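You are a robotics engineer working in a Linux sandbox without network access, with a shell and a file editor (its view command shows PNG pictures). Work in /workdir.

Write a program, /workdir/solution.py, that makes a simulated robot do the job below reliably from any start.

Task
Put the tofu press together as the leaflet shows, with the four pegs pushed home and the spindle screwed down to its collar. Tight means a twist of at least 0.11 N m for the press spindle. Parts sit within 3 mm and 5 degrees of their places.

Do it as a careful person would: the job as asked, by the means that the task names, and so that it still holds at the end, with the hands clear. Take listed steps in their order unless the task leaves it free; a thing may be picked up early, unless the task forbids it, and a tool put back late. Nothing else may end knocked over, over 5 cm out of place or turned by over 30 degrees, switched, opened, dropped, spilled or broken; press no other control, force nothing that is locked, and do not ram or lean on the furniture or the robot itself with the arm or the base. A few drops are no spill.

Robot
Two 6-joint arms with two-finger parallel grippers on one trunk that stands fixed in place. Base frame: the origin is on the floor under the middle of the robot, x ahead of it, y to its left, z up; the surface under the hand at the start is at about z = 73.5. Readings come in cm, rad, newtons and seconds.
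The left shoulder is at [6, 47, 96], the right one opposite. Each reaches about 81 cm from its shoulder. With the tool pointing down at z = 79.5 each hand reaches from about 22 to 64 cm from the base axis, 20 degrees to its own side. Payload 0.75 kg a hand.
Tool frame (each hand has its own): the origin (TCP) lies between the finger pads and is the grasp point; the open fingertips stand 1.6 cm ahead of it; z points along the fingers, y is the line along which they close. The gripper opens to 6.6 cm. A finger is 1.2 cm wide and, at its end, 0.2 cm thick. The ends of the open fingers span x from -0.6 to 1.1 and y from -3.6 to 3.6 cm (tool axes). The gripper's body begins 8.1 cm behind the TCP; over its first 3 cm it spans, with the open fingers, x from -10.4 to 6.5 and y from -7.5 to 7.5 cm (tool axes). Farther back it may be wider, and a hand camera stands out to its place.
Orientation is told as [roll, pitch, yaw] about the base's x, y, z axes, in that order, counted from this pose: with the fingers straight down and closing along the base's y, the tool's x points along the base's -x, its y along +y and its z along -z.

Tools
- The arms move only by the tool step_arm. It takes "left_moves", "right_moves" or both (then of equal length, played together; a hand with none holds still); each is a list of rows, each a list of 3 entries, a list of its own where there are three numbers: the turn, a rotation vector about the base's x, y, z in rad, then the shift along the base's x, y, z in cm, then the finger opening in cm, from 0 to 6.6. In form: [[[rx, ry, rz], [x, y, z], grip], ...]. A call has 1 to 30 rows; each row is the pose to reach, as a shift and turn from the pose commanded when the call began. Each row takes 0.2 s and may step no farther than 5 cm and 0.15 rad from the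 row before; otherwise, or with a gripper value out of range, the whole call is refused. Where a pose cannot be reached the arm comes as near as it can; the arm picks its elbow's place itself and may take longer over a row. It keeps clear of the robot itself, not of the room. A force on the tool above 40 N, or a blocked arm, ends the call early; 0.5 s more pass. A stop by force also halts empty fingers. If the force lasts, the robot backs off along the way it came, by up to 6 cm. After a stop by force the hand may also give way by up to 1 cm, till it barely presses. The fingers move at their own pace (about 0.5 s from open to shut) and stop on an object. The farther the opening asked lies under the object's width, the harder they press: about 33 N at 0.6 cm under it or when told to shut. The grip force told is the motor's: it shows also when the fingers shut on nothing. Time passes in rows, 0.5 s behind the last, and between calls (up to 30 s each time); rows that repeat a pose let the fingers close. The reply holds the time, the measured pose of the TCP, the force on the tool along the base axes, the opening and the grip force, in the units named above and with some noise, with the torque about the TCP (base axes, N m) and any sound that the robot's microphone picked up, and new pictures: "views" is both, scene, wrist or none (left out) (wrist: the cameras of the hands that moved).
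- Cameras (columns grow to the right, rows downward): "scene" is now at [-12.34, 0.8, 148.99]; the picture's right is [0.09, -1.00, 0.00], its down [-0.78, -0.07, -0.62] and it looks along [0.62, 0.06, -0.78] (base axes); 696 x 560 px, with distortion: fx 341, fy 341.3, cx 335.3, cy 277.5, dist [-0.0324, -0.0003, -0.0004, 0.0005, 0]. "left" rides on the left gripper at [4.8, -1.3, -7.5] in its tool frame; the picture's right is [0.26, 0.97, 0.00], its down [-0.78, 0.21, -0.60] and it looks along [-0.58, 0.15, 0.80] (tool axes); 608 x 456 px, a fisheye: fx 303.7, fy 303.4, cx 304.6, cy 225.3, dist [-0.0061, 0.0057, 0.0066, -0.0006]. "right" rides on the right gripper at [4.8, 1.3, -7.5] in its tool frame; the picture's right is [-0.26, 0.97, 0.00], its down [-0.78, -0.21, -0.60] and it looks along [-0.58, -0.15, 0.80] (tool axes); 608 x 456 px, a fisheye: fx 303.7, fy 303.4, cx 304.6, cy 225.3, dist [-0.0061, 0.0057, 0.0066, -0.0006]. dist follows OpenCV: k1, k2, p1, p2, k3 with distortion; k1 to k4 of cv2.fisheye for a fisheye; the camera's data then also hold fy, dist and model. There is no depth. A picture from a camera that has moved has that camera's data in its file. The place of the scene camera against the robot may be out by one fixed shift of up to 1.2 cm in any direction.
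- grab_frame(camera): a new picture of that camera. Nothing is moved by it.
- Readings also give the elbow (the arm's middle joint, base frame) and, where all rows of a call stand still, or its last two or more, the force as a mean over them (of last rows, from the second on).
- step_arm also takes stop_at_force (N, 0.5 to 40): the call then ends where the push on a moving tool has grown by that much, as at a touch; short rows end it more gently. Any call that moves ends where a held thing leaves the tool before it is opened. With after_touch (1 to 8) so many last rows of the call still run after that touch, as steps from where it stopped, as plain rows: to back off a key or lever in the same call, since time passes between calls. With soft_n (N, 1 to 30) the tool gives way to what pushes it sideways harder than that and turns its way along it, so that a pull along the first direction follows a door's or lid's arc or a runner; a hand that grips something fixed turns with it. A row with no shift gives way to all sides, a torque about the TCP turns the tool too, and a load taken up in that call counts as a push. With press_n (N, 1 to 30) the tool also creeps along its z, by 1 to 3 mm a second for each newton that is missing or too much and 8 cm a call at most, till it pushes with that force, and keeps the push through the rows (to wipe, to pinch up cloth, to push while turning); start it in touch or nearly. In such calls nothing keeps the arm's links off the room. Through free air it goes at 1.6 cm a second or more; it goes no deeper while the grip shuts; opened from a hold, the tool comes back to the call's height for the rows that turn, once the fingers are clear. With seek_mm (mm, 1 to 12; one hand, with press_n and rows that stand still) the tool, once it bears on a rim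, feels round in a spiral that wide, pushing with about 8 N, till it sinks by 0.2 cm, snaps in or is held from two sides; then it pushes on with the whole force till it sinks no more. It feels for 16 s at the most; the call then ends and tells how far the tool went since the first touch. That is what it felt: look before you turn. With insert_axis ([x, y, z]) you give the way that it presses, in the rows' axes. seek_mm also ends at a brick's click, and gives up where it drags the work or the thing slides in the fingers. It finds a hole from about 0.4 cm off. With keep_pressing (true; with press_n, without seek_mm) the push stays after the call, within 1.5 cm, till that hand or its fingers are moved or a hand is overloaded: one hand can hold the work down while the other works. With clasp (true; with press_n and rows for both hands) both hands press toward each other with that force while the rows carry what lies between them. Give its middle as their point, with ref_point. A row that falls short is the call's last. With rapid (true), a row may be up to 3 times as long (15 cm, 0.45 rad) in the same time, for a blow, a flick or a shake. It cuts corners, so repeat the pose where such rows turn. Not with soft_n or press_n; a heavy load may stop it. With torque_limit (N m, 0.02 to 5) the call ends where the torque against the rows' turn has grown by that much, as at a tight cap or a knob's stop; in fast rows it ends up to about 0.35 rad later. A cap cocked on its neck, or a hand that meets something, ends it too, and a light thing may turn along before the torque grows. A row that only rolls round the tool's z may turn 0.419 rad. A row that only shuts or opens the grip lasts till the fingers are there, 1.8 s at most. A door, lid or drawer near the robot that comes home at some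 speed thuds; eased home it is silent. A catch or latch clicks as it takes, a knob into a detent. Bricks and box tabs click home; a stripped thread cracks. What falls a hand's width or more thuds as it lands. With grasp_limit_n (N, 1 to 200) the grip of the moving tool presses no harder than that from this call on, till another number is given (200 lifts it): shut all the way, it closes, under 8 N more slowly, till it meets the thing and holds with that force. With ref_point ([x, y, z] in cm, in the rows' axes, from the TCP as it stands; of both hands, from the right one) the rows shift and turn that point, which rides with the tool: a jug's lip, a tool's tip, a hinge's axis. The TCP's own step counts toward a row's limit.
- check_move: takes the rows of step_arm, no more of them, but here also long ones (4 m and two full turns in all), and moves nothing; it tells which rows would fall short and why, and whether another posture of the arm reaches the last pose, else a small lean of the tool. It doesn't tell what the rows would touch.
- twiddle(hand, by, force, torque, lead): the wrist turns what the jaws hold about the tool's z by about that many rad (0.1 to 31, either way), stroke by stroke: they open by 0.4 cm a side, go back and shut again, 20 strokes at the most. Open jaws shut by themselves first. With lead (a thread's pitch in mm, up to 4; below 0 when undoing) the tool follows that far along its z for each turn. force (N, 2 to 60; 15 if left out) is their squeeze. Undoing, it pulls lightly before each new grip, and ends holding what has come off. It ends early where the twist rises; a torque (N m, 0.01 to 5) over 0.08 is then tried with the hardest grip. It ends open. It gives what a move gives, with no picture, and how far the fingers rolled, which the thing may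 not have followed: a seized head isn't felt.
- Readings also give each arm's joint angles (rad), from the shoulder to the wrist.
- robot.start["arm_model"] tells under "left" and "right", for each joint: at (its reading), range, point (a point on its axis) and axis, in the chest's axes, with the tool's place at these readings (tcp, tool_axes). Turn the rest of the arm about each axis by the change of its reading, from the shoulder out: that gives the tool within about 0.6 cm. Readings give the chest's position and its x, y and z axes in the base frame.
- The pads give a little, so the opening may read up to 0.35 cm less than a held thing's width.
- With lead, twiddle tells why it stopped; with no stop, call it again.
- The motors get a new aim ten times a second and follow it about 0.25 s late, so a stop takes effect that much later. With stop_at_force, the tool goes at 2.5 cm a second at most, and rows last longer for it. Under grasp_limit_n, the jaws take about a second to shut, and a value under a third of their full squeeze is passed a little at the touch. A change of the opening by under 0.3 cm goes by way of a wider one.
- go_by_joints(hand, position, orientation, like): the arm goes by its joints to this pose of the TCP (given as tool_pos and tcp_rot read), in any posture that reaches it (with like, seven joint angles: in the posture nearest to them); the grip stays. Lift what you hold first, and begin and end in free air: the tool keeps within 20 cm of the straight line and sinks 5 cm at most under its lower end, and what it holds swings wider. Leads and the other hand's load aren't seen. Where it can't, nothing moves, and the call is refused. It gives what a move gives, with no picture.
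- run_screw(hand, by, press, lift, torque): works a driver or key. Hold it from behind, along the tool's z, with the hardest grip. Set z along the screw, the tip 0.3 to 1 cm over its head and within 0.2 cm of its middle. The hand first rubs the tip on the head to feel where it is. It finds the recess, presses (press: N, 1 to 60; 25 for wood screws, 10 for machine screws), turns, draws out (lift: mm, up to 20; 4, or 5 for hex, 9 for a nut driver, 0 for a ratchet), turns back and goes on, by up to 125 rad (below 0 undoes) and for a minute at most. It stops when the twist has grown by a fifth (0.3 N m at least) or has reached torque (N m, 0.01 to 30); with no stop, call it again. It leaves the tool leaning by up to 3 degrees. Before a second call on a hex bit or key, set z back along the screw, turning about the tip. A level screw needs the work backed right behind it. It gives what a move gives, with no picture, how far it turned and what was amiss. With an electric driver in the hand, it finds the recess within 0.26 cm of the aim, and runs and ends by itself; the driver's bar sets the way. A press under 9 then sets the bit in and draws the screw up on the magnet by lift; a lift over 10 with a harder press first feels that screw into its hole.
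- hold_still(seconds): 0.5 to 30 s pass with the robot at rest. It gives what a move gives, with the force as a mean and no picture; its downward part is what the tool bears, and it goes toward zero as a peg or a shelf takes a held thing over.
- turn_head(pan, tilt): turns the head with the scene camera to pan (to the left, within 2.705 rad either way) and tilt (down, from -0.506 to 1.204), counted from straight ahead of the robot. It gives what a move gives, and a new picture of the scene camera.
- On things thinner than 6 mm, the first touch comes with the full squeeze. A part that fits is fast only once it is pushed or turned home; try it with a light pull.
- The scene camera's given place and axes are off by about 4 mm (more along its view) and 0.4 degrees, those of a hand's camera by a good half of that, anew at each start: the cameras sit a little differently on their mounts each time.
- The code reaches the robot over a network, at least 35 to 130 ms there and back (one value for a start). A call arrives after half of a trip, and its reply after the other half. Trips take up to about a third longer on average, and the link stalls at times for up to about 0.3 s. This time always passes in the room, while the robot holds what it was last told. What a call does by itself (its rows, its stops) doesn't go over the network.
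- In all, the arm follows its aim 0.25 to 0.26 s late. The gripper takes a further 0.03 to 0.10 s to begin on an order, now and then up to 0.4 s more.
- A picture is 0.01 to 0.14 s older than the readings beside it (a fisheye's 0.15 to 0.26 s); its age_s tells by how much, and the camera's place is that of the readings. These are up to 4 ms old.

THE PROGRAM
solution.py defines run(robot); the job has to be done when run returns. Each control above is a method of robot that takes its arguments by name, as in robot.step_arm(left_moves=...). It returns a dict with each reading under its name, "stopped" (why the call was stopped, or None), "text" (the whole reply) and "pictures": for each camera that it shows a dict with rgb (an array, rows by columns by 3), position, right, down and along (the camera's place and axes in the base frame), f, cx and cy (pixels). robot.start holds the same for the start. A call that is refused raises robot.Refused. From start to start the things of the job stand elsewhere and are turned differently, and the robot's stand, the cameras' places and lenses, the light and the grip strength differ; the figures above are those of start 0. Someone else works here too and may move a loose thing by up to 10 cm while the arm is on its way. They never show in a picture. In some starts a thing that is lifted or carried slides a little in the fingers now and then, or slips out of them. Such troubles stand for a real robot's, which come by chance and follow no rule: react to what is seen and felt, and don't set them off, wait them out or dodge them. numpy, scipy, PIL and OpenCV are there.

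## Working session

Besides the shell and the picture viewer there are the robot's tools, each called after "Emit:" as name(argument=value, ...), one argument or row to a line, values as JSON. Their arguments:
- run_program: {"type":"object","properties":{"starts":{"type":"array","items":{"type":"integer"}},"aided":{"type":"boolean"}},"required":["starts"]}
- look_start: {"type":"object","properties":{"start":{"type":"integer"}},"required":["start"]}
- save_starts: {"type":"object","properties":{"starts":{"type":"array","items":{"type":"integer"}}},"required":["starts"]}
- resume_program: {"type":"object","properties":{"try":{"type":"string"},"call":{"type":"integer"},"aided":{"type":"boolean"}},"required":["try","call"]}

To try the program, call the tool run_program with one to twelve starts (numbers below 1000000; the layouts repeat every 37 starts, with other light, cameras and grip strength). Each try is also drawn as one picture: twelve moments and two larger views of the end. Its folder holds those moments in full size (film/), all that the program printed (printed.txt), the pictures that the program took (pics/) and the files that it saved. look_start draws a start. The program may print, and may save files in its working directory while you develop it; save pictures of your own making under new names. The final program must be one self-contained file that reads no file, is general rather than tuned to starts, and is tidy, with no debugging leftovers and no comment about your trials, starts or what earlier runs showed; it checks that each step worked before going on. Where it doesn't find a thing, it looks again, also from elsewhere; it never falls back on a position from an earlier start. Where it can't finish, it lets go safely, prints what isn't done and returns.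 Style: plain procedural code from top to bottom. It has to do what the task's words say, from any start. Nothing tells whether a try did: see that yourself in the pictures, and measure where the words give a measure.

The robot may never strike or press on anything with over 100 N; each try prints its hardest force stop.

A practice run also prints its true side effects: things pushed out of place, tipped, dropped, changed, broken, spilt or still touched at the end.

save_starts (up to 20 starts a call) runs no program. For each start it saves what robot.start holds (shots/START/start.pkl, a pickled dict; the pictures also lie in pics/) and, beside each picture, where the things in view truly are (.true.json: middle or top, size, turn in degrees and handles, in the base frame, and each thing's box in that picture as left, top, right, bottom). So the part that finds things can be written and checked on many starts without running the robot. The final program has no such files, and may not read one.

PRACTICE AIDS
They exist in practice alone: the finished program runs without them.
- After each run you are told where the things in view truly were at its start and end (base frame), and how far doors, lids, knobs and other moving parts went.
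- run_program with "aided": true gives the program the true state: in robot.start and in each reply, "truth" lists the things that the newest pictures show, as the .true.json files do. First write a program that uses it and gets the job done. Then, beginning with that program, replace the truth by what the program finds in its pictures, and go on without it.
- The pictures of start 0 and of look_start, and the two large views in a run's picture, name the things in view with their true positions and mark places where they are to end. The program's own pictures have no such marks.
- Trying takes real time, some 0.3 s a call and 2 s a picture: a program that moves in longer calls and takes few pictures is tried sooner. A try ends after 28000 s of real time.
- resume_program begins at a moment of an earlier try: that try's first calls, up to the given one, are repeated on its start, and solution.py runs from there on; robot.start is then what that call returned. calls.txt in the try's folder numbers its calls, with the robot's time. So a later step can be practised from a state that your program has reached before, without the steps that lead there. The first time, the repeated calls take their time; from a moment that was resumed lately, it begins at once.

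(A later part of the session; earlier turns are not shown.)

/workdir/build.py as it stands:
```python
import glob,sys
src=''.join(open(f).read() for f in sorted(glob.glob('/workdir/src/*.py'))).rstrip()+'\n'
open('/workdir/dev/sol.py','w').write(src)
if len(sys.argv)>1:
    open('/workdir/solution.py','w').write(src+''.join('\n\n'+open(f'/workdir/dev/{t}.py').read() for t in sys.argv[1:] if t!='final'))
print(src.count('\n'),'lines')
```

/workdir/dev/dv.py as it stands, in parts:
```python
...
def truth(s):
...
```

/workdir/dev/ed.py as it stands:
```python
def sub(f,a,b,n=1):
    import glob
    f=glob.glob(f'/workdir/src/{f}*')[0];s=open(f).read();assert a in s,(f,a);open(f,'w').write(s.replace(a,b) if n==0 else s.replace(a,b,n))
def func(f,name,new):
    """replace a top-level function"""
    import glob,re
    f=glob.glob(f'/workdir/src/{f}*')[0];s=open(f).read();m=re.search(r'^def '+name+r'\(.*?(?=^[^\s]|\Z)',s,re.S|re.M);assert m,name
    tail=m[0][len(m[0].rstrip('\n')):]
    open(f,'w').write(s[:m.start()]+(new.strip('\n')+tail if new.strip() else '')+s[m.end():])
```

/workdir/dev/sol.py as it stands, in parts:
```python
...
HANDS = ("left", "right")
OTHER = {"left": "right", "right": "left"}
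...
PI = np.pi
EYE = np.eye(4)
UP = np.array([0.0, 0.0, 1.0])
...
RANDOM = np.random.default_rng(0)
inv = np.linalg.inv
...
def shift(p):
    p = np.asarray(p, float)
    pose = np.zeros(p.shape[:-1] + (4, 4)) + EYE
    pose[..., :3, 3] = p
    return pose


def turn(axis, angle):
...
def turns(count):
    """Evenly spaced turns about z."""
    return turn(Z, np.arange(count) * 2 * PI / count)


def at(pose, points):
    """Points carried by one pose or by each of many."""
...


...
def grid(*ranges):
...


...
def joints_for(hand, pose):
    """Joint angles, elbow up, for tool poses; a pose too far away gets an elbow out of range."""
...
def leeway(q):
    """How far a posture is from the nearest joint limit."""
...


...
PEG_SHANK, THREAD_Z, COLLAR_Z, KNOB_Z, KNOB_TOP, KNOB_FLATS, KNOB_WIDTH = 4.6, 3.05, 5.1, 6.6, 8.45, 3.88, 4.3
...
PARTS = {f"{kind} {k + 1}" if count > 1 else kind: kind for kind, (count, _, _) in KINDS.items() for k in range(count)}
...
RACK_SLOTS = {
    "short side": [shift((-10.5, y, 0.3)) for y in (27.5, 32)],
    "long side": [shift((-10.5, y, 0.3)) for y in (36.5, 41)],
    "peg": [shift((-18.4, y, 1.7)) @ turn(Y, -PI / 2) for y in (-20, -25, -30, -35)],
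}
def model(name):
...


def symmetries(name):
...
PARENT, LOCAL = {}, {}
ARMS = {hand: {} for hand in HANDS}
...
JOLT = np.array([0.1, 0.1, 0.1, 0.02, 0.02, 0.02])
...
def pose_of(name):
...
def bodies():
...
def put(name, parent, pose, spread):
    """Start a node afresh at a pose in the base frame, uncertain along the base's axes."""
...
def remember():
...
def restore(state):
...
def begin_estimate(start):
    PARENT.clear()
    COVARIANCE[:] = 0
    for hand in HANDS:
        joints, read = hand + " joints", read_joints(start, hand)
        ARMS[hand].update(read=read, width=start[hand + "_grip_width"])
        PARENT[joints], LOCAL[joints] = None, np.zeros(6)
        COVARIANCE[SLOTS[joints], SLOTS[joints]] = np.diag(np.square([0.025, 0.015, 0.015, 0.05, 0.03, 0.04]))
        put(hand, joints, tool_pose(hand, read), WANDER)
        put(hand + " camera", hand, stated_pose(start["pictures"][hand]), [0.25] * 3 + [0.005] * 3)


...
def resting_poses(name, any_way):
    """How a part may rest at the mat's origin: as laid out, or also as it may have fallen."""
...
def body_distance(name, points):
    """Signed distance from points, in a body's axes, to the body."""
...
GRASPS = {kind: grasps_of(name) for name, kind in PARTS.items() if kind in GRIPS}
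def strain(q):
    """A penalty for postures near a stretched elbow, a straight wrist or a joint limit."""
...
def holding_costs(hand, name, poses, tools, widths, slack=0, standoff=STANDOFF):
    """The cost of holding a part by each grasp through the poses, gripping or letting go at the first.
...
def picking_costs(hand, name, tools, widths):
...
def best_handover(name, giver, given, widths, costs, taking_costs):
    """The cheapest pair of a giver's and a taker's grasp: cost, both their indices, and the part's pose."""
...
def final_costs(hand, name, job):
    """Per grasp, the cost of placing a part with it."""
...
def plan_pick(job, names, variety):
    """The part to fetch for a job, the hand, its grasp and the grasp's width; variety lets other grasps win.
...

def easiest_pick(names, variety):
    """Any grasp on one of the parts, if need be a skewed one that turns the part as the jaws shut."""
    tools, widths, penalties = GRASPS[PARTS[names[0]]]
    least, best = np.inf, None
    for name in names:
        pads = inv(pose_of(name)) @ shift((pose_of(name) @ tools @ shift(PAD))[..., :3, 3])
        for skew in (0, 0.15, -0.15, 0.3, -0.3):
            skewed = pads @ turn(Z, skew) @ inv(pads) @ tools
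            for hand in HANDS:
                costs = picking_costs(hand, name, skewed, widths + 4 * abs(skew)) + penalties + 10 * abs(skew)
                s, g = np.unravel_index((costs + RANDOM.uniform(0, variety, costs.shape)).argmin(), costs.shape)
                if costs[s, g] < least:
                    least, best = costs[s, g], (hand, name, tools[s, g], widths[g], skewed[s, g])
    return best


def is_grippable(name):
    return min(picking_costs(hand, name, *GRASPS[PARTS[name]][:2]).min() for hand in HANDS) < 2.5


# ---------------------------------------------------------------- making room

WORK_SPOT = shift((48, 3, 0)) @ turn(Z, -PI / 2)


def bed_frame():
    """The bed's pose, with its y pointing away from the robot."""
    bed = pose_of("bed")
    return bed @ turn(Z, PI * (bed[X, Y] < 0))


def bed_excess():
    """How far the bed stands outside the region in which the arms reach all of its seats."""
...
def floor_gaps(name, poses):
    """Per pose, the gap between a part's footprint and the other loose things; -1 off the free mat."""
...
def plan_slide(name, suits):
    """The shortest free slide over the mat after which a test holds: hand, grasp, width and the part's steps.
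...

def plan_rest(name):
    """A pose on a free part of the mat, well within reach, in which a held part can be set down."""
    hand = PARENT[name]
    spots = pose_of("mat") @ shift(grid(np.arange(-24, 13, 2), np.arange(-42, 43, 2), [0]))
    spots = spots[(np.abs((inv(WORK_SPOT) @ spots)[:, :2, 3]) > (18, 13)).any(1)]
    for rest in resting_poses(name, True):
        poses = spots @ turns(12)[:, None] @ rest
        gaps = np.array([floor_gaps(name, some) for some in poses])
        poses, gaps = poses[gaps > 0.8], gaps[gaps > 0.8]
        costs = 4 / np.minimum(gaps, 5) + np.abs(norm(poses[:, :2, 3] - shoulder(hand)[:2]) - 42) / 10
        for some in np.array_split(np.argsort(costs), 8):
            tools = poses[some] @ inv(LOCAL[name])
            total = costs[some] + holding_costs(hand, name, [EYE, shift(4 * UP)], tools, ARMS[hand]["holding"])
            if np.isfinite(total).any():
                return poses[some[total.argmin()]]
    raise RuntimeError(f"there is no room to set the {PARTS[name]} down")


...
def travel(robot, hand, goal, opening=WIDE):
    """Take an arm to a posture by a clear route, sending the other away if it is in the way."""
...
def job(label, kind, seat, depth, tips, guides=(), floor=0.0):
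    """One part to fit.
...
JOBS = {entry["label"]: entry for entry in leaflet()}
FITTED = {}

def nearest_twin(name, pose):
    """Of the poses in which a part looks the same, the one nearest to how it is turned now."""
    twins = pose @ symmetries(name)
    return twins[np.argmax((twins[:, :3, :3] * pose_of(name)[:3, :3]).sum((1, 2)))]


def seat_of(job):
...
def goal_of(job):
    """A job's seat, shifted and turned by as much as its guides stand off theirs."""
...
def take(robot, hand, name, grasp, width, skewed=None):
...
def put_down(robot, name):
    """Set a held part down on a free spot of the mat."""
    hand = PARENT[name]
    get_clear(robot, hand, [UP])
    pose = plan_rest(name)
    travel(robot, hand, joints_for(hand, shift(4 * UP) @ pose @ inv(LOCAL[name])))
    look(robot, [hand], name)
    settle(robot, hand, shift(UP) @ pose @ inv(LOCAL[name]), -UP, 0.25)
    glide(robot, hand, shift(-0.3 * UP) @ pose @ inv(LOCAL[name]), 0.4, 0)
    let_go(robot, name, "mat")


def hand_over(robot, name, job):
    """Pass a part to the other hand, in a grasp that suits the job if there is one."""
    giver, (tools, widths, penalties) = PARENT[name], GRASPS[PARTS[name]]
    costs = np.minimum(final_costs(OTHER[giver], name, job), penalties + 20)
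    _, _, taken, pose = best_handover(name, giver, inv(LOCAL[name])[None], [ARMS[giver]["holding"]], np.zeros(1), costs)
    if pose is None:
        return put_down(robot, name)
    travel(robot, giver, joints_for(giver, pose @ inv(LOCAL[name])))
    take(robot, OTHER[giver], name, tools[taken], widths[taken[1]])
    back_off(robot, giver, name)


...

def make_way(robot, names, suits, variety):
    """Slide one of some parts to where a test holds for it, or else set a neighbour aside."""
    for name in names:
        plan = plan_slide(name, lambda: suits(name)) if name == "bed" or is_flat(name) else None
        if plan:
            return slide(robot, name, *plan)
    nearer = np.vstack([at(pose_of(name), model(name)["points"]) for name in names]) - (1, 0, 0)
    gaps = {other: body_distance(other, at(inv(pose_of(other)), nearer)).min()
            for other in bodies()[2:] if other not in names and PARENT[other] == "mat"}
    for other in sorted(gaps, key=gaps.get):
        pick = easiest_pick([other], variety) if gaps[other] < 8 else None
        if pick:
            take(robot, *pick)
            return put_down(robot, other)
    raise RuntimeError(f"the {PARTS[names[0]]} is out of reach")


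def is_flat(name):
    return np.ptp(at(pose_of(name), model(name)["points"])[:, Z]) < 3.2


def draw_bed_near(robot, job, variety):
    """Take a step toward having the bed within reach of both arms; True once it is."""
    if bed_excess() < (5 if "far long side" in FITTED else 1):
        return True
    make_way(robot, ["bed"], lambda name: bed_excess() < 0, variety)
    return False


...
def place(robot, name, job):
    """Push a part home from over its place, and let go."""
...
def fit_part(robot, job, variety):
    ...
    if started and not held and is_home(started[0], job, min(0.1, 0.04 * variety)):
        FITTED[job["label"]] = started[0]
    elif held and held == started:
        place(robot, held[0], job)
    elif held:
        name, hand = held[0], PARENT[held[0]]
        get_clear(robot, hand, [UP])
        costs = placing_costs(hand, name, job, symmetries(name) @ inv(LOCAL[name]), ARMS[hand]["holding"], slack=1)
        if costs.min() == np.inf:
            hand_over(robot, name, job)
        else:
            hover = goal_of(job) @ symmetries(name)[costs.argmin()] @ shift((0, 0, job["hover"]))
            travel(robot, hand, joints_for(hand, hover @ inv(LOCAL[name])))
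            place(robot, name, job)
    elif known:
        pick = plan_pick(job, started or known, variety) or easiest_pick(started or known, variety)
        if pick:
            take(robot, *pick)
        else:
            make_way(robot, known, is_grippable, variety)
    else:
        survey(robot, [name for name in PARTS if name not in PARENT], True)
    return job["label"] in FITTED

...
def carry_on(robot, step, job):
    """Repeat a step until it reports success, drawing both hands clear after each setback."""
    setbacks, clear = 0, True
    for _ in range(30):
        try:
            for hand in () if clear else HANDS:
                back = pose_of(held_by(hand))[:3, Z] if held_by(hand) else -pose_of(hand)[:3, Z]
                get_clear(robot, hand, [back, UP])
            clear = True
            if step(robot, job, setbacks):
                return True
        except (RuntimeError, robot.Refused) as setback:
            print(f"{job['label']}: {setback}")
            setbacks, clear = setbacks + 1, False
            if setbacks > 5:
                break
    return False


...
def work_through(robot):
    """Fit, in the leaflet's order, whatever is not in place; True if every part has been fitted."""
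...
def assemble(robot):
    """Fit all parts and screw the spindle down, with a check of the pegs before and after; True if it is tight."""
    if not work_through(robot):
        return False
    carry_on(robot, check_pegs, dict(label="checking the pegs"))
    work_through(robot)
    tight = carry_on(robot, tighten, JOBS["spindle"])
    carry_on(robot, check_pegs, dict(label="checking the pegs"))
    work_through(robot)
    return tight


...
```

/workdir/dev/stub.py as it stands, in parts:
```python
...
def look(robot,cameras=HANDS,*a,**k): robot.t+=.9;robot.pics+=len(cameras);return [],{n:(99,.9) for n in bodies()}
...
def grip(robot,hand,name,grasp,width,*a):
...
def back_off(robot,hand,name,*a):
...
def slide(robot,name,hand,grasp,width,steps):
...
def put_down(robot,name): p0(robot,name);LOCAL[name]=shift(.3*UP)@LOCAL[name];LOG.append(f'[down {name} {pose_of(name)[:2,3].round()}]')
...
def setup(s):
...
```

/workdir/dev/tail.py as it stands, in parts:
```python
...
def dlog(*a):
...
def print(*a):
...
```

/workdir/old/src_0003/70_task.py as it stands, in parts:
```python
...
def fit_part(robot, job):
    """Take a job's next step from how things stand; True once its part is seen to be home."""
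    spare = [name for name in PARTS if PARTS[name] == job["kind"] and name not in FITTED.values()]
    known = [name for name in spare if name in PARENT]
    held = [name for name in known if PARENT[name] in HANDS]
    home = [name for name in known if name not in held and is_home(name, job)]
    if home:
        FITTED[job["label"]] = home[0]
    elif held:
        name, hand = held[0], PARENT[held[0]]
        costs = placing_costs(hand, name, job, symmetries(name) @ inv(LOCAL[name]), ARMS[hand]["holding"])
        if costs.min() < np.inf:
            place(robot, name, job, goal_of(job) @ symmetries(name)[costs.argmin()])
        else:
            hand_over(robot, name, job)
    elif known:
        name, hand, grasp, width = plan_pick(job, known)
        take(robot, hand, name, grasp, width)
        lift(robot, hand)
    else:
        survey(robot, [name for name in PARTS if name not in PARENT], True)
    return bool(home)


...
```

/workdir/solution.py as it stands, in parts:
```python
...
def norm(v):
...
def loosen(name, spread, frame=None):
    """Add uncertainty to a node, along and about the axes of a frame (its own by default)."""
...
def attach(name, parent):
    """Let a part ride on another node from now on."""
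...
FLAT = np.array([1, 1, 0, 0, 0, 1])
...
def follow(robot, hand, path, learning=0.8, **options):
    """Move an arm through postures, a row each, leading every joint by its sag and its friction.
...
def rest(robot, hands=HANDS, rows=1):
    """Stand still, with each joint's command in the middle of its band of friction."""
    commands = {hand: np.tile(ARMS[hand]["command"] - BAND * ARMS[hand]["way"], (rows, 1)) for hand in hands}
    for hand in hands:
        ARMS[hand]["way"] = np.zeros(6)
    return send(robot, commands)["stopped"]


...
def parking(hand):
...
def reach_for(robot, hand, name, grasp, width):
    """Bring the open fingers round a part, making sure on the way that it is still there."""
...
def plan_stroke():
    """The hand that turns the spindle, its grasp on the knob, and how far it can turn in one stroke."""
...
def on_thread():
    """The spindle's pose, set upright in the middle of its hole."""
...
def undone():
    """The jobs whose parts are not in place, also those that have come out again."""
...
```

```bash
cd /workdir/dev; cat > e1.py <<'E'
from ed import *
sub('50','''def is_grippable(name):
    return min(picking_costs(hand, name, *GRASPS[PARTS[name]][:2]).min() for hand in HANDS) < 2.5
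''','''def is_grippable(name):
    return min(picking_costs(hand, name, *GRASPS[PARTS[name]][:2]).min() for hand in HANDS) < 2.5


def is_placeable(name, job):
    return min(final_costs(hand, name, job).min() for hand in HANDS) < np.inf


def without(name, test):
    """A test's outcome if a part were not there."""
    parent = PARENT.pop(name)
    outcome = test()
    PARENT[name] = parent
    return outcome
''')
sub('50','''    spots = spots[(np.abs((inv(WORK_SPOT) @ spots)[:, :2, 3]) > (18, 13)).any(1)]
''','''    for bed in (WORK_SPOT, bed_frame()):
        spots = spots[np.abs((inv(bed) @ spots)[:, X, 3]) > 20]
''')
func('70','hand_over','''
def hand_over(robot, name, job, variety):
    """Pass a part to the other hand in a grasp that suits the job; failing that, in any grasp, or set it down."""
    giver, (tools, widths, penalties) = PARENT[name], GRASPS[PARTS[name]]
    suiting = final_costs(OTHER[giver], name, job)
    costs = np.minimum(suiting, penalties + 20) if variety % 2 else suiting
    _, _, taken, pose = best_handover(name, giver, inv(LOCAL[name])[None], [ARMS[giver]["holding"]], np.zeros(1), costs)
    if pose is None:
        put_down(robot, name)
    else:
        travel(robot, giver, joints_for(giver, pose @ inv(LOCAL[name])))
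        take(robot, OTHER[giver], name, tools[taken], widths[taken[1]])
        back_off(robot, giver, name)
    if pose is None or suiting[taken[1]] == np.inf:
        raise RuntimeError("the grasp does not suit yet")
''')
func('70','make_way','''
def make_way(robot, names, suits, variety):
    """Set aside the neighbour that keeps a test from holding for one of some parts, or slide that part to where it holds.

    If neither helps, the nearest neighbour goes.
    """
    nearer = np.vstack([at(pose_of(name), model(name)["points"]) for name in names]) - (1, 0, 0)
    gaps = {other: body_distance(other, at(inv(pose_of(other)), nearer)).min()
            for other in bodies()[2:] if other not in names and PARENT[other] == "mat"}
    near = [other for other in sorted(gaps, key=gaps.get) if gaps[other] < 12 and PARTS[other] not in RACK_SLOTS]
    if any(set_aside(robot, other, variety) for other in near if without(other, lambda: any(map(suits, names)))):
        return
    for name in names:
        plan = plan_slide(name, lambda: suits(name)) if name == "bed" or is_flat(name) else None
        if plan:
            return slide(robot, name, *plan)
    if not any(set_aside(robot, other, variety) for other in near):
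        raise RuntimeError(f"the {PARTS[names[0]]} is out of reach")


def set_aside(robot, name, variety):
    """Move a part to a free spot within reach; False if it cannot be gripped."""
    pick = easiest_pick([name], variety)
    if pick:
        take(robot, *pick)
        put_down(robot, name)
    return pick is not None
''')
sub('70','''    make_way(robot, ["bed"], lambda name: bed_excess() < 0, variety)
    return False
''','''    make_way(robot, ["bed"], lambda name: bed_excess() < -0.5, variety)
    return False


def fetch_early(robot, job, variety):
    """Bring a part nearer that the growing press would shut off from both hands; True if there is none."""
    state, spare, shut_off = remember(), list(PARTS), []
    for later in JOBS.values():
        name = next(name for name in spare if PARTS[name] == later["kind"])
        spare.remove(name)
        if name in PARENT and not is_grippable(name):
            shut_off.append(name)
        put(name, "bed", seat_of(later), JOLT)
    restore(state)
    return not any(is_grippable(name) and set_aside(robot, name, variety) for name in shut_off)
''')
sub('70','''        if costs.min() == np.inf:
            hand_over(robot, name, job)
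        else:
            hover = goal_of(job) @ symmetries(name)[costs.argmin()] @ shift((0, 0, job["hover"]))
            travel(robot, hand, joints_for(hand, hover @ inv(LOCAL[name])))
            place(robot, name, job)
    elif known:
''','''        if costs.min() < np.inf:
            hover = goal_of(job) @ symmetries(name)[costs.argmin()] @ shift((0, 0, job["hover"]))
            travel(robot, hand, joints_for(hand, hover @ inv(LOCAL[name])))
            place(robot, name, job)
        else:
            hand_over(robot, name, job, variety)
    elif known and not started and not is_placeable(known[0], job):
        make_way(robot, ["bed"], lambda name: is_placeable(known[0], job), variety)
    elif known:
''')
sub('70','''        except (RuntimeError, robot.Refused) as setback:''','''        except (RuntimeError, LookupError, ValueError, robot.Refused) as setback:''')
sub('70','setbacks > 5','setbacks > 7')
sub('70','''    if not work_through(robot):
        return False
    carry_on(robot, check_pegs''','''    for step in (draw_bed_near, fetch_early):
        carry_on(robot, step, dict(label="making room"))
    if not work_through(robot):
        return False
    carry_on(robot, check_pegs''')
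E
python e1.py; cd ..; python build.py; cd dev; (timeout 500 python stub.py 5 19 >o1.txt 2>&1 & timeout 500 python stub.py 7 21 > o2.txt 2>&1; wait); cat o1.txt o2.txt
```

```text
2073 lines
lower right peg: the grasp does not suit yet
5 cpu58 t762 p269  upr:[slide bed l [-1.  0.] 0.1]R59>59 upr:R50>50 peg:R0L99>17 peg:R0[down peg 3 [ 47. -37.]]R31>45 sla:R30>30 sla:R30>30 lon:L39>39 lon:L19>20 sho:L39>40 sho:L49R63>20 lid:R30>30 blo:R29>29 bea:L29>29 peg:R0L83>0 peg:R0L53>80 spi:L40>40 turn:r30/60
lid: the grasp does not suit yet
19 cpu59 t796 p282  upr:R20[down lid [ 72. -38.]][slide bed l [-2.  1.] 0.1]R59L78>39 upr:R29>29 peg:R0L51>29 peg:R0L59>35 sla:R49>49 sla:R39>39 lon:L29>29 lon:L9>9 sho:L20>20 sho:L50R74>39 lid:R30[down lid [ 51. -30.]]R50>50 blo:R50>50 bea:L40>39 peg:R0L48>10 peg:R0L51>41 spi:R50>50 turn:l30/60
rss MB 185.244
7 cpu56 t739 p267  upr:R80>79 upr:R30>30 peg:R0L61>30 peg:R0[down lid [ 51. -31.]]R0L44>45 sla:R40>40 sla:R20>20 lon:L29>29 lon:L9>9 sho:L40>40 sho:L40>40 lid:R29>30 blo:R29>29 bea:L39>39 peg:R0L109>0 peg:R0L97>35 spi:L30>30 turn:l30/60
right slat: the grasp does not suit yet
lid: the grasp does not suit yet
lid: the grasp does not suit yet
lid: there is no room to set the lid down
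lid: the grasp does not suit yet
lid: the grasp does not suit yet
lid: the grasp does not suit yet
lid: the grasp does not suit yet
lid: the grasp does not suit yet
21 cpu57 t689 p208  upr:[slide bed l [-1.  1.] 0.1]R19L41>60 upr:R49>50 peg:R0L48>30 peg:R0L80>31 sla:R20L67>49 sla:R20[down slat 1 [ 43. -29.]]R39>40 lon:L29>29 lon:L9>9 sho:L40>40 sho:L40>40 lid:R0[down lid [ 49. -18.]]R0L50R24[down lid [ 49. -18.]]R20L71[down lid [56. 44.]]L36R39FAIL
rss MB 185.076
```

```bash
cd /workdir/dev; cat > q9.py <<'E'
from stub import *
r=setup(21)
def worst(x,y,a,lab='lid'):
    for n in PARTS: PARENT.pop(n,None)
    FITTED.clear();put('bed','mat',shift((x,y,74.7))@turn(Z,-PI/2+a),JOLT);o=[]
    for j in JOBS.values():
        n=next(n for n in PARTS if PARTS[n]==j['kind'] and n not in FITTED.values())
        put(n,'mat',shift((0,0,300)),JOLT)
        if j['label']==lab:
            for h in HANDS:
                c=final_costs(h,n,j);T=GRASPS['lid'][0][0]
                print(h,np.isfinite(c).sum(),[(round(c[k],1),T[k,:3,3].round(1).tolist(),T[k,:3,2].round(1).tolist()) for k in np.argsort(c)[:4] if c[k]<np.inf])
            return
        put(n,'bed',seat_of(j),JOLT);FITTED[j['label']]=n
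worst(52.4,6.7,.08)
put('lid','mat',truth(21)['lid'],JOLT)
print(plan_pick(JOBS['lid'],['lid'],0))
for h in HANDS:
    c=picking_costs(h,'lid',*GRASPS['lid'][:2]).min(0);T=GRASPS['lid'][0][0]
    print(h,np.isfinite(c).sum(),[(round(c[k],1),T[k,:3,3].round(1).tolist(),T[k,:3,2].round(1).tolist()) for k in np.argsort(c)[:4] if c[k]<np.inf])
E
python q9.py
```

```text
left 20 [(np.float64(1.5), [0.1, 0.0, 4.8], [0.3, 0.0, -0.9]), (np.float64(1.5), [-0.1, -0.0, 4.8], [-0.3, 0.0, -0.9]), (np.float64(1.5), [2.0, 0.0, 4.8], [0.3, 0.0, -0.9]), (np.float64(1.6), [1.9, 0.0, 4.8], [0.5, 0.0, -0.9])]
right 0 []
None
left 0 []
right 74 [(np.float64(0.1), [-0.3, -0.0, 4.7], [0.0, 0.0, -1.0]), (np.float64(0.1), [0.3, 0.0, 4.7], [0.0, 0.0, -1.0]), (np.float64(0.1), [1.6, -0.0, 4.7], [0.0, 0.0, -1.0]), (np.float64(0.1), [1.5, -0.0, 4.6], [0.2, 0.0, -1.0])]
```

```bash
cd /workdir/dev; cat > e1.py <<'E'
from ed import *
func('50','plan_rest','''
def onward_costs(name, job, poses):
    """Per resting pose, how hard it is to pick a part up there again, at best in a grasp that suits its job."""
    (tools, _, penalties), costs = GRASPS[PARTS[name]], np.full(len(poses), 9.0)
    for hand in HANDS:
        placing = np.minimum(final_costs(hand, name, job), 4 + penalties)
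        some = np.argsort(placing + RANDOM.uniform(0, 0.5, len(placing)))[:16]
        reach = poses[:, None, None] @ tools[::-(-len(tools) // 6), some]
        q = joints_for(hand, reach)
        unable = (leeway(q) < 0.05) | (reach[..., Z, Z] > -0.45)
        costs = np.minimum(costs, (strain(q) + placing[some] + 9 * unable).min((1, 2)))
    return costs


def plan_rest(job, hand, name, grasp, width):
    """The cost and the pose, on a free part of the mat, for setting a part down from a grasp."""
    spots = pose_of("mat") @ shift(grid(np.arange(-24, 13, 2), np.arange(-42, 43, 2), [0]))
    for bed in () if "lower right peg" in FITTED else (WORK_SPOT, bed_frame()):
        spots = spots[np.abs((inv(bed) @ spots)[:, X, 3]) > 20]
    for rest in resting_poses(name, True):
        poses = spots @ turns(12)[:, None] @ rest
        poses = poses[leeway(joints_for(hand, poses @ grasp)) > 0.05]
        gaps = np.concatenate([floor_gaps(name, some) for some in np.array_split(poses, 8)])
        poses, gaps = poses[gaps > 0.6], gaps[gaps > 0.6]
        costs = 3 / np.minimum(gaps, 5) + onward_costs(name, job, poses)
        for some in np.array_split(np.argsort(costs), 8):
            total = costs[some] + holding_costs(hand, name, [EYE, shift(4 * UP)], poses[some] @ grasp, width)
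            if np.isfinite(total).any():
                return total.min(), poses[some[total.argmin()]]
    return np.inf, None
''')
sub('50','def easiest_pick(names, variety):','def easiest_pick(names, variety, hands=HANDS):')
sub('50','''            for hand in HANDS:
                costs = picking_costs(hand, name, skewed''','''            for hand in hands:
                costs = picking_costs(hand, name, skewed''')
func('70','set_aside','''
def set_aside(robot, name, variety):
    """Move a part to a free spot within reach; False if that cannot be done."""
    picks = [pick for pick in (easiest_pick([name], variety, [hand]) for hand in HANDS) if pick]
    costs = [plan_rest(job_for(name), *pick[:4])[0] for pick in picks]
    if min(costs, default=np.inf) == np.inf:
        return False
    take(robot, *picks[np.argmin(costs)])
    put_down(robot, name)
    return True
''')
sub('70','''    pose = plan_rest(name)
''','''    pose = plan_rest(job_for(name), hand, name, inv(LOCAL[name]), ARMS[hand]["holding"])[1]
    if pose is None:
        raise RuntimeError(f"there is no room to set the {PARTS[name]} down")
''')
sub('70','''def nearest_twin(''','''def job_for(name):
    """The next job that takes a part of this kind."""
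    return min((entry for entry in JOBS.values() if entry["kind"] == PARTS[name]), key=lambda entry: entry["label"] in FITTED)


def nearest_twin(''')
sub('70','''    make_way(robot, ["bed"], lambda name: bed_excess() < -0.5, variety)
''','''    plan = plan_slide("bed", lambda: bed_excess() < -1 and pose_of("bed")[X, 3] < WORK_SPOT[X, 3] + 2)
    if plan:
        slide(robot, "bed", *plan)
    else:
        make_way(robot, ["bed"], lambda name: bed_excess() < -0.5, variety)
''')
E
python e1.py; cd ..; python build.py; cd dev; (timeout 500 python stub.py 5 19 >o1.txt 2>&1 & timeout 500 python stub.py 4 21 > o2.txt 2>&1; wait); cat o1.txt o2.txt
```

```text
2098 lines
lower right peg: the grasp does not suit yet
5 cpu61 t785 p269  upr:[slide bed l [-1.  1.] 0.1]R70>69 upr:R49>49 peg:R0L98>17 peg:R0[down peg 3 [ 48. -43.]]R20>48 sla:R29>29 sla:R29>30 lon:L40>40 lon:L19>20 sho:L40>40 sho:L49R74>39 lid:L30>30 blo:R29>29 bea:L30>30 peg:R0L109>0 peg:R0L55>52 spi:L40>40 turn:l39/60
19 cpu57 t798 p277  upr:L0[down lid [37. 32.]][slide bed l [-4. -0.] 0.1]R49L81>49 upr:R29>30 peg:R0L48>30 peg:R0L88>35 sla:R49>50 sla:R20>20 lon:L29>29 lon:L9>9 sho:L20>20 sho:L50R74>39 lid:L20>19 blo:R50>50 bea:L40>39 peg:R0L89>10 peg:R0L48>45 spi:R40>40 turn:l30/60
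rss MB 184.888
4 cpu197 t1058 p350  upr:L9[down lid [42. 32.]][slide bed l [-10.   0.] -0.0]R70>70!1.2 upr:R79>80 peg:R0L51>33 peg:R0L48>31 sla:R50>49 sla:R30[down spindle [ 71. -33.]]R30[down spindle [ 71. -33.]]R30[down spindle [ 71. -33.]]R30[down spindle [ 71. -33.]]R30[down spindle [ 71. -33.]]R30[down spindle [ 71. -33.]]R30[down spindle [ 71. -33.]]R30[down spindle [ 71. -33.]]R30[down spindle [ 71. -33.]]R30[down spindle [ 71. -33.]]R30[down spindle [ 71. -33.]]R30[down spindle [ 71. -33.]]R30[down spindle [ 71. -33.]]R30[down spindle [ 71. -33.]]R30[down spindle [ 47. -40.]][slide slat 2 r [ 0. -5.] 0.2]R49>49 lon:L19>19 lon:L9>9 sho:L29>29 sho:L59R38>39 lid:L19>19 blo:R29>30 bea:L49>49 peg:R0L109>0 peg:R15L47>41 spi:R39>40 turn:l30/60
right slat: the grasp does not suit yet
lid: the grasp does not suit yet
21 cpu60 t858 p282  upr:[slide bed l [-4.  1.] -0.0]R19L41>60 upr:R30>30 peg:R0L38>33 peg:R0L42>33 sla:R20L67>49 sla:R29[down slat 1 [32. -7.]]L29>29 lon:L30>30 lon:L9>9 sho:L40>40 sho:L39>40 lid:R10[down lid [33.  3.]]L9>9 blo:R39>40 bea:L29>29 peg:R0L119>9 peg:R0L103>31 spi:R50>50 turn:l30/120
rss MB 185.348
```

```bash
cd /workdir/dev; cat > e1.py <<'E'
from ed import *
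sub('50','''    for bed in () if "lower right peg"''','''    spots = spots[norm((spots - pose_of(name))[:, :2, 3]) > 8]
    for bed in () if "lower right peg"''')
sub('50','''on a free part of the mat, for setting a part down from a grasp''','''on a free part of the mat elsewhere, for setting a part down from a grasp''')
E
python e1.py
cat > sub1.py <<'E'
_assemble = assemble
def assemble(robot):
    ok = _assemble(robot)
    if ok and START in (49, 53, 60):
        dlog('OVERTURN', undone())
        hand, grasp, sweep = plan_stroke()
        travel(robot, OTHER[hand], parking(OTHER[hand]))
        reach_for(robot, hand, "spindle", grasp, KNOB_WIDTH); grip(robot, hand, "spindle", grasp, KNOB_WIDTH)
        s = on_thread()
        for a in np.arange(.02, .7, .02):
            follow(robot, hand, [joints_for(hand, s @ turn(Z, -a) @ inv(LOCAL["spindle"]))], 0)
        attach('spindle', 'bed'); back_off(robot, hand, 'spindle'); loosen('bed', 10 * JOLT * FLAT); look(robot)
    return ok
E
cat > cap.py <<'E'
_send = send
def send(robot, commands, **k):
    if DEV['t'] > 2000: raise SystemError('time')
    return _send(robot, commands, **k)
E
cd ..; python build.py tail sub1 cap; python - <<'E'
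import ast,builtins,sys
src=open('/workdir/solution.py').read();t=ast.parse(src)
g={};exec(compile(src,'s','exec'),g)
import dis,types
def names(c):
    for i in dis.get_instructions(c):
        if i.opname=='LOAD_GLOBAL': yield i.argval,c.co_name
    for k in c.co_consts:
        if isinstance(k,types.CodeType): yield from names(k)
print([n for n in names(compile(src,'s','exec')) if n[0] not in g and not hasattr(builtins,n[0])])
E
cd dev; (timeout 500 python stub.py 4 >o1.txt 2>&1 & timeout 500 python stub.py 26 18 > o2.txt 2>&1; wait); cat o1.txt o2.txt; df -h /workdir | tail -1
```

```text
2099 lines
[]
right short side: the grasp does not suit yet
4 cpu79 t827 p286  upr:L9[down lid [42. 32.]][slide bed l [-10.   0.] -0.0]R70>70!1.2 upr:R79>80 peg:R0L51>33 peg:R0L48>31 sla:R50>49 sla:R30[down spindle [ 63. -28.]]R10[down spindle [ 65. -40.]][slide slat 2 r [ 0. -5.] 0.2]R49>49 lon:L19>19 lon:L9>9 sho:L29>29 sho:L0[down short side 1 [44. 44.]]L40>39 lid:L19>19 blo:R29>30 bea:L49>49 peg:R0L109>0 peg:R15L46>35 spi:R39>40 turn:l30/60
rss MB 184.22
26 cpu48 t835 p278  upr:[slide bed l [-1.  2.] 0.2]R59L91>80 upr:R30>30 peg:R0L48>29 peg:R0L69>41 sla:R29L69>50 sla:[slide slat 1 r [-3.  0.] -0.2]R29>29!1.1 lon:L29>29 lon:L9>9 sho:L20>20 sho:L60R34>19 lid:L19>19 blo:R40>40 bea:L20>19 peg:R0L109>0 peg:R0L103>45 spi:R50>50 turn:l30/60
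18 cpu39 t822 p274  upr:R69L97>60 upr:R80>80 peg:R0L30>33 peg:R0L24>33 sla:L29>30 sla:R29L43>39 lon:L29>29!1.7 lon:L10>9 sho:L9>10 sho:L50R74>39 lid:L19>19 blo:R49>50 bea:L39>39 peg:R0L83>0 peg:R0L14>41 spi:R60>60 turn:l30/60
rss MB 183.084
/dev/vda        252G  3.0G   79G   4% /
```

```bash
mkdir -p /workdir/dev/bg && cd /workdir/dev && cp sol.py dv.py stub.py bg/ && cd bg && (nohup nice -n 19 python stub.py $(seq 0 36) > all.txt 2>&1 &) ; sleep 1
```

```text
(no output)
```

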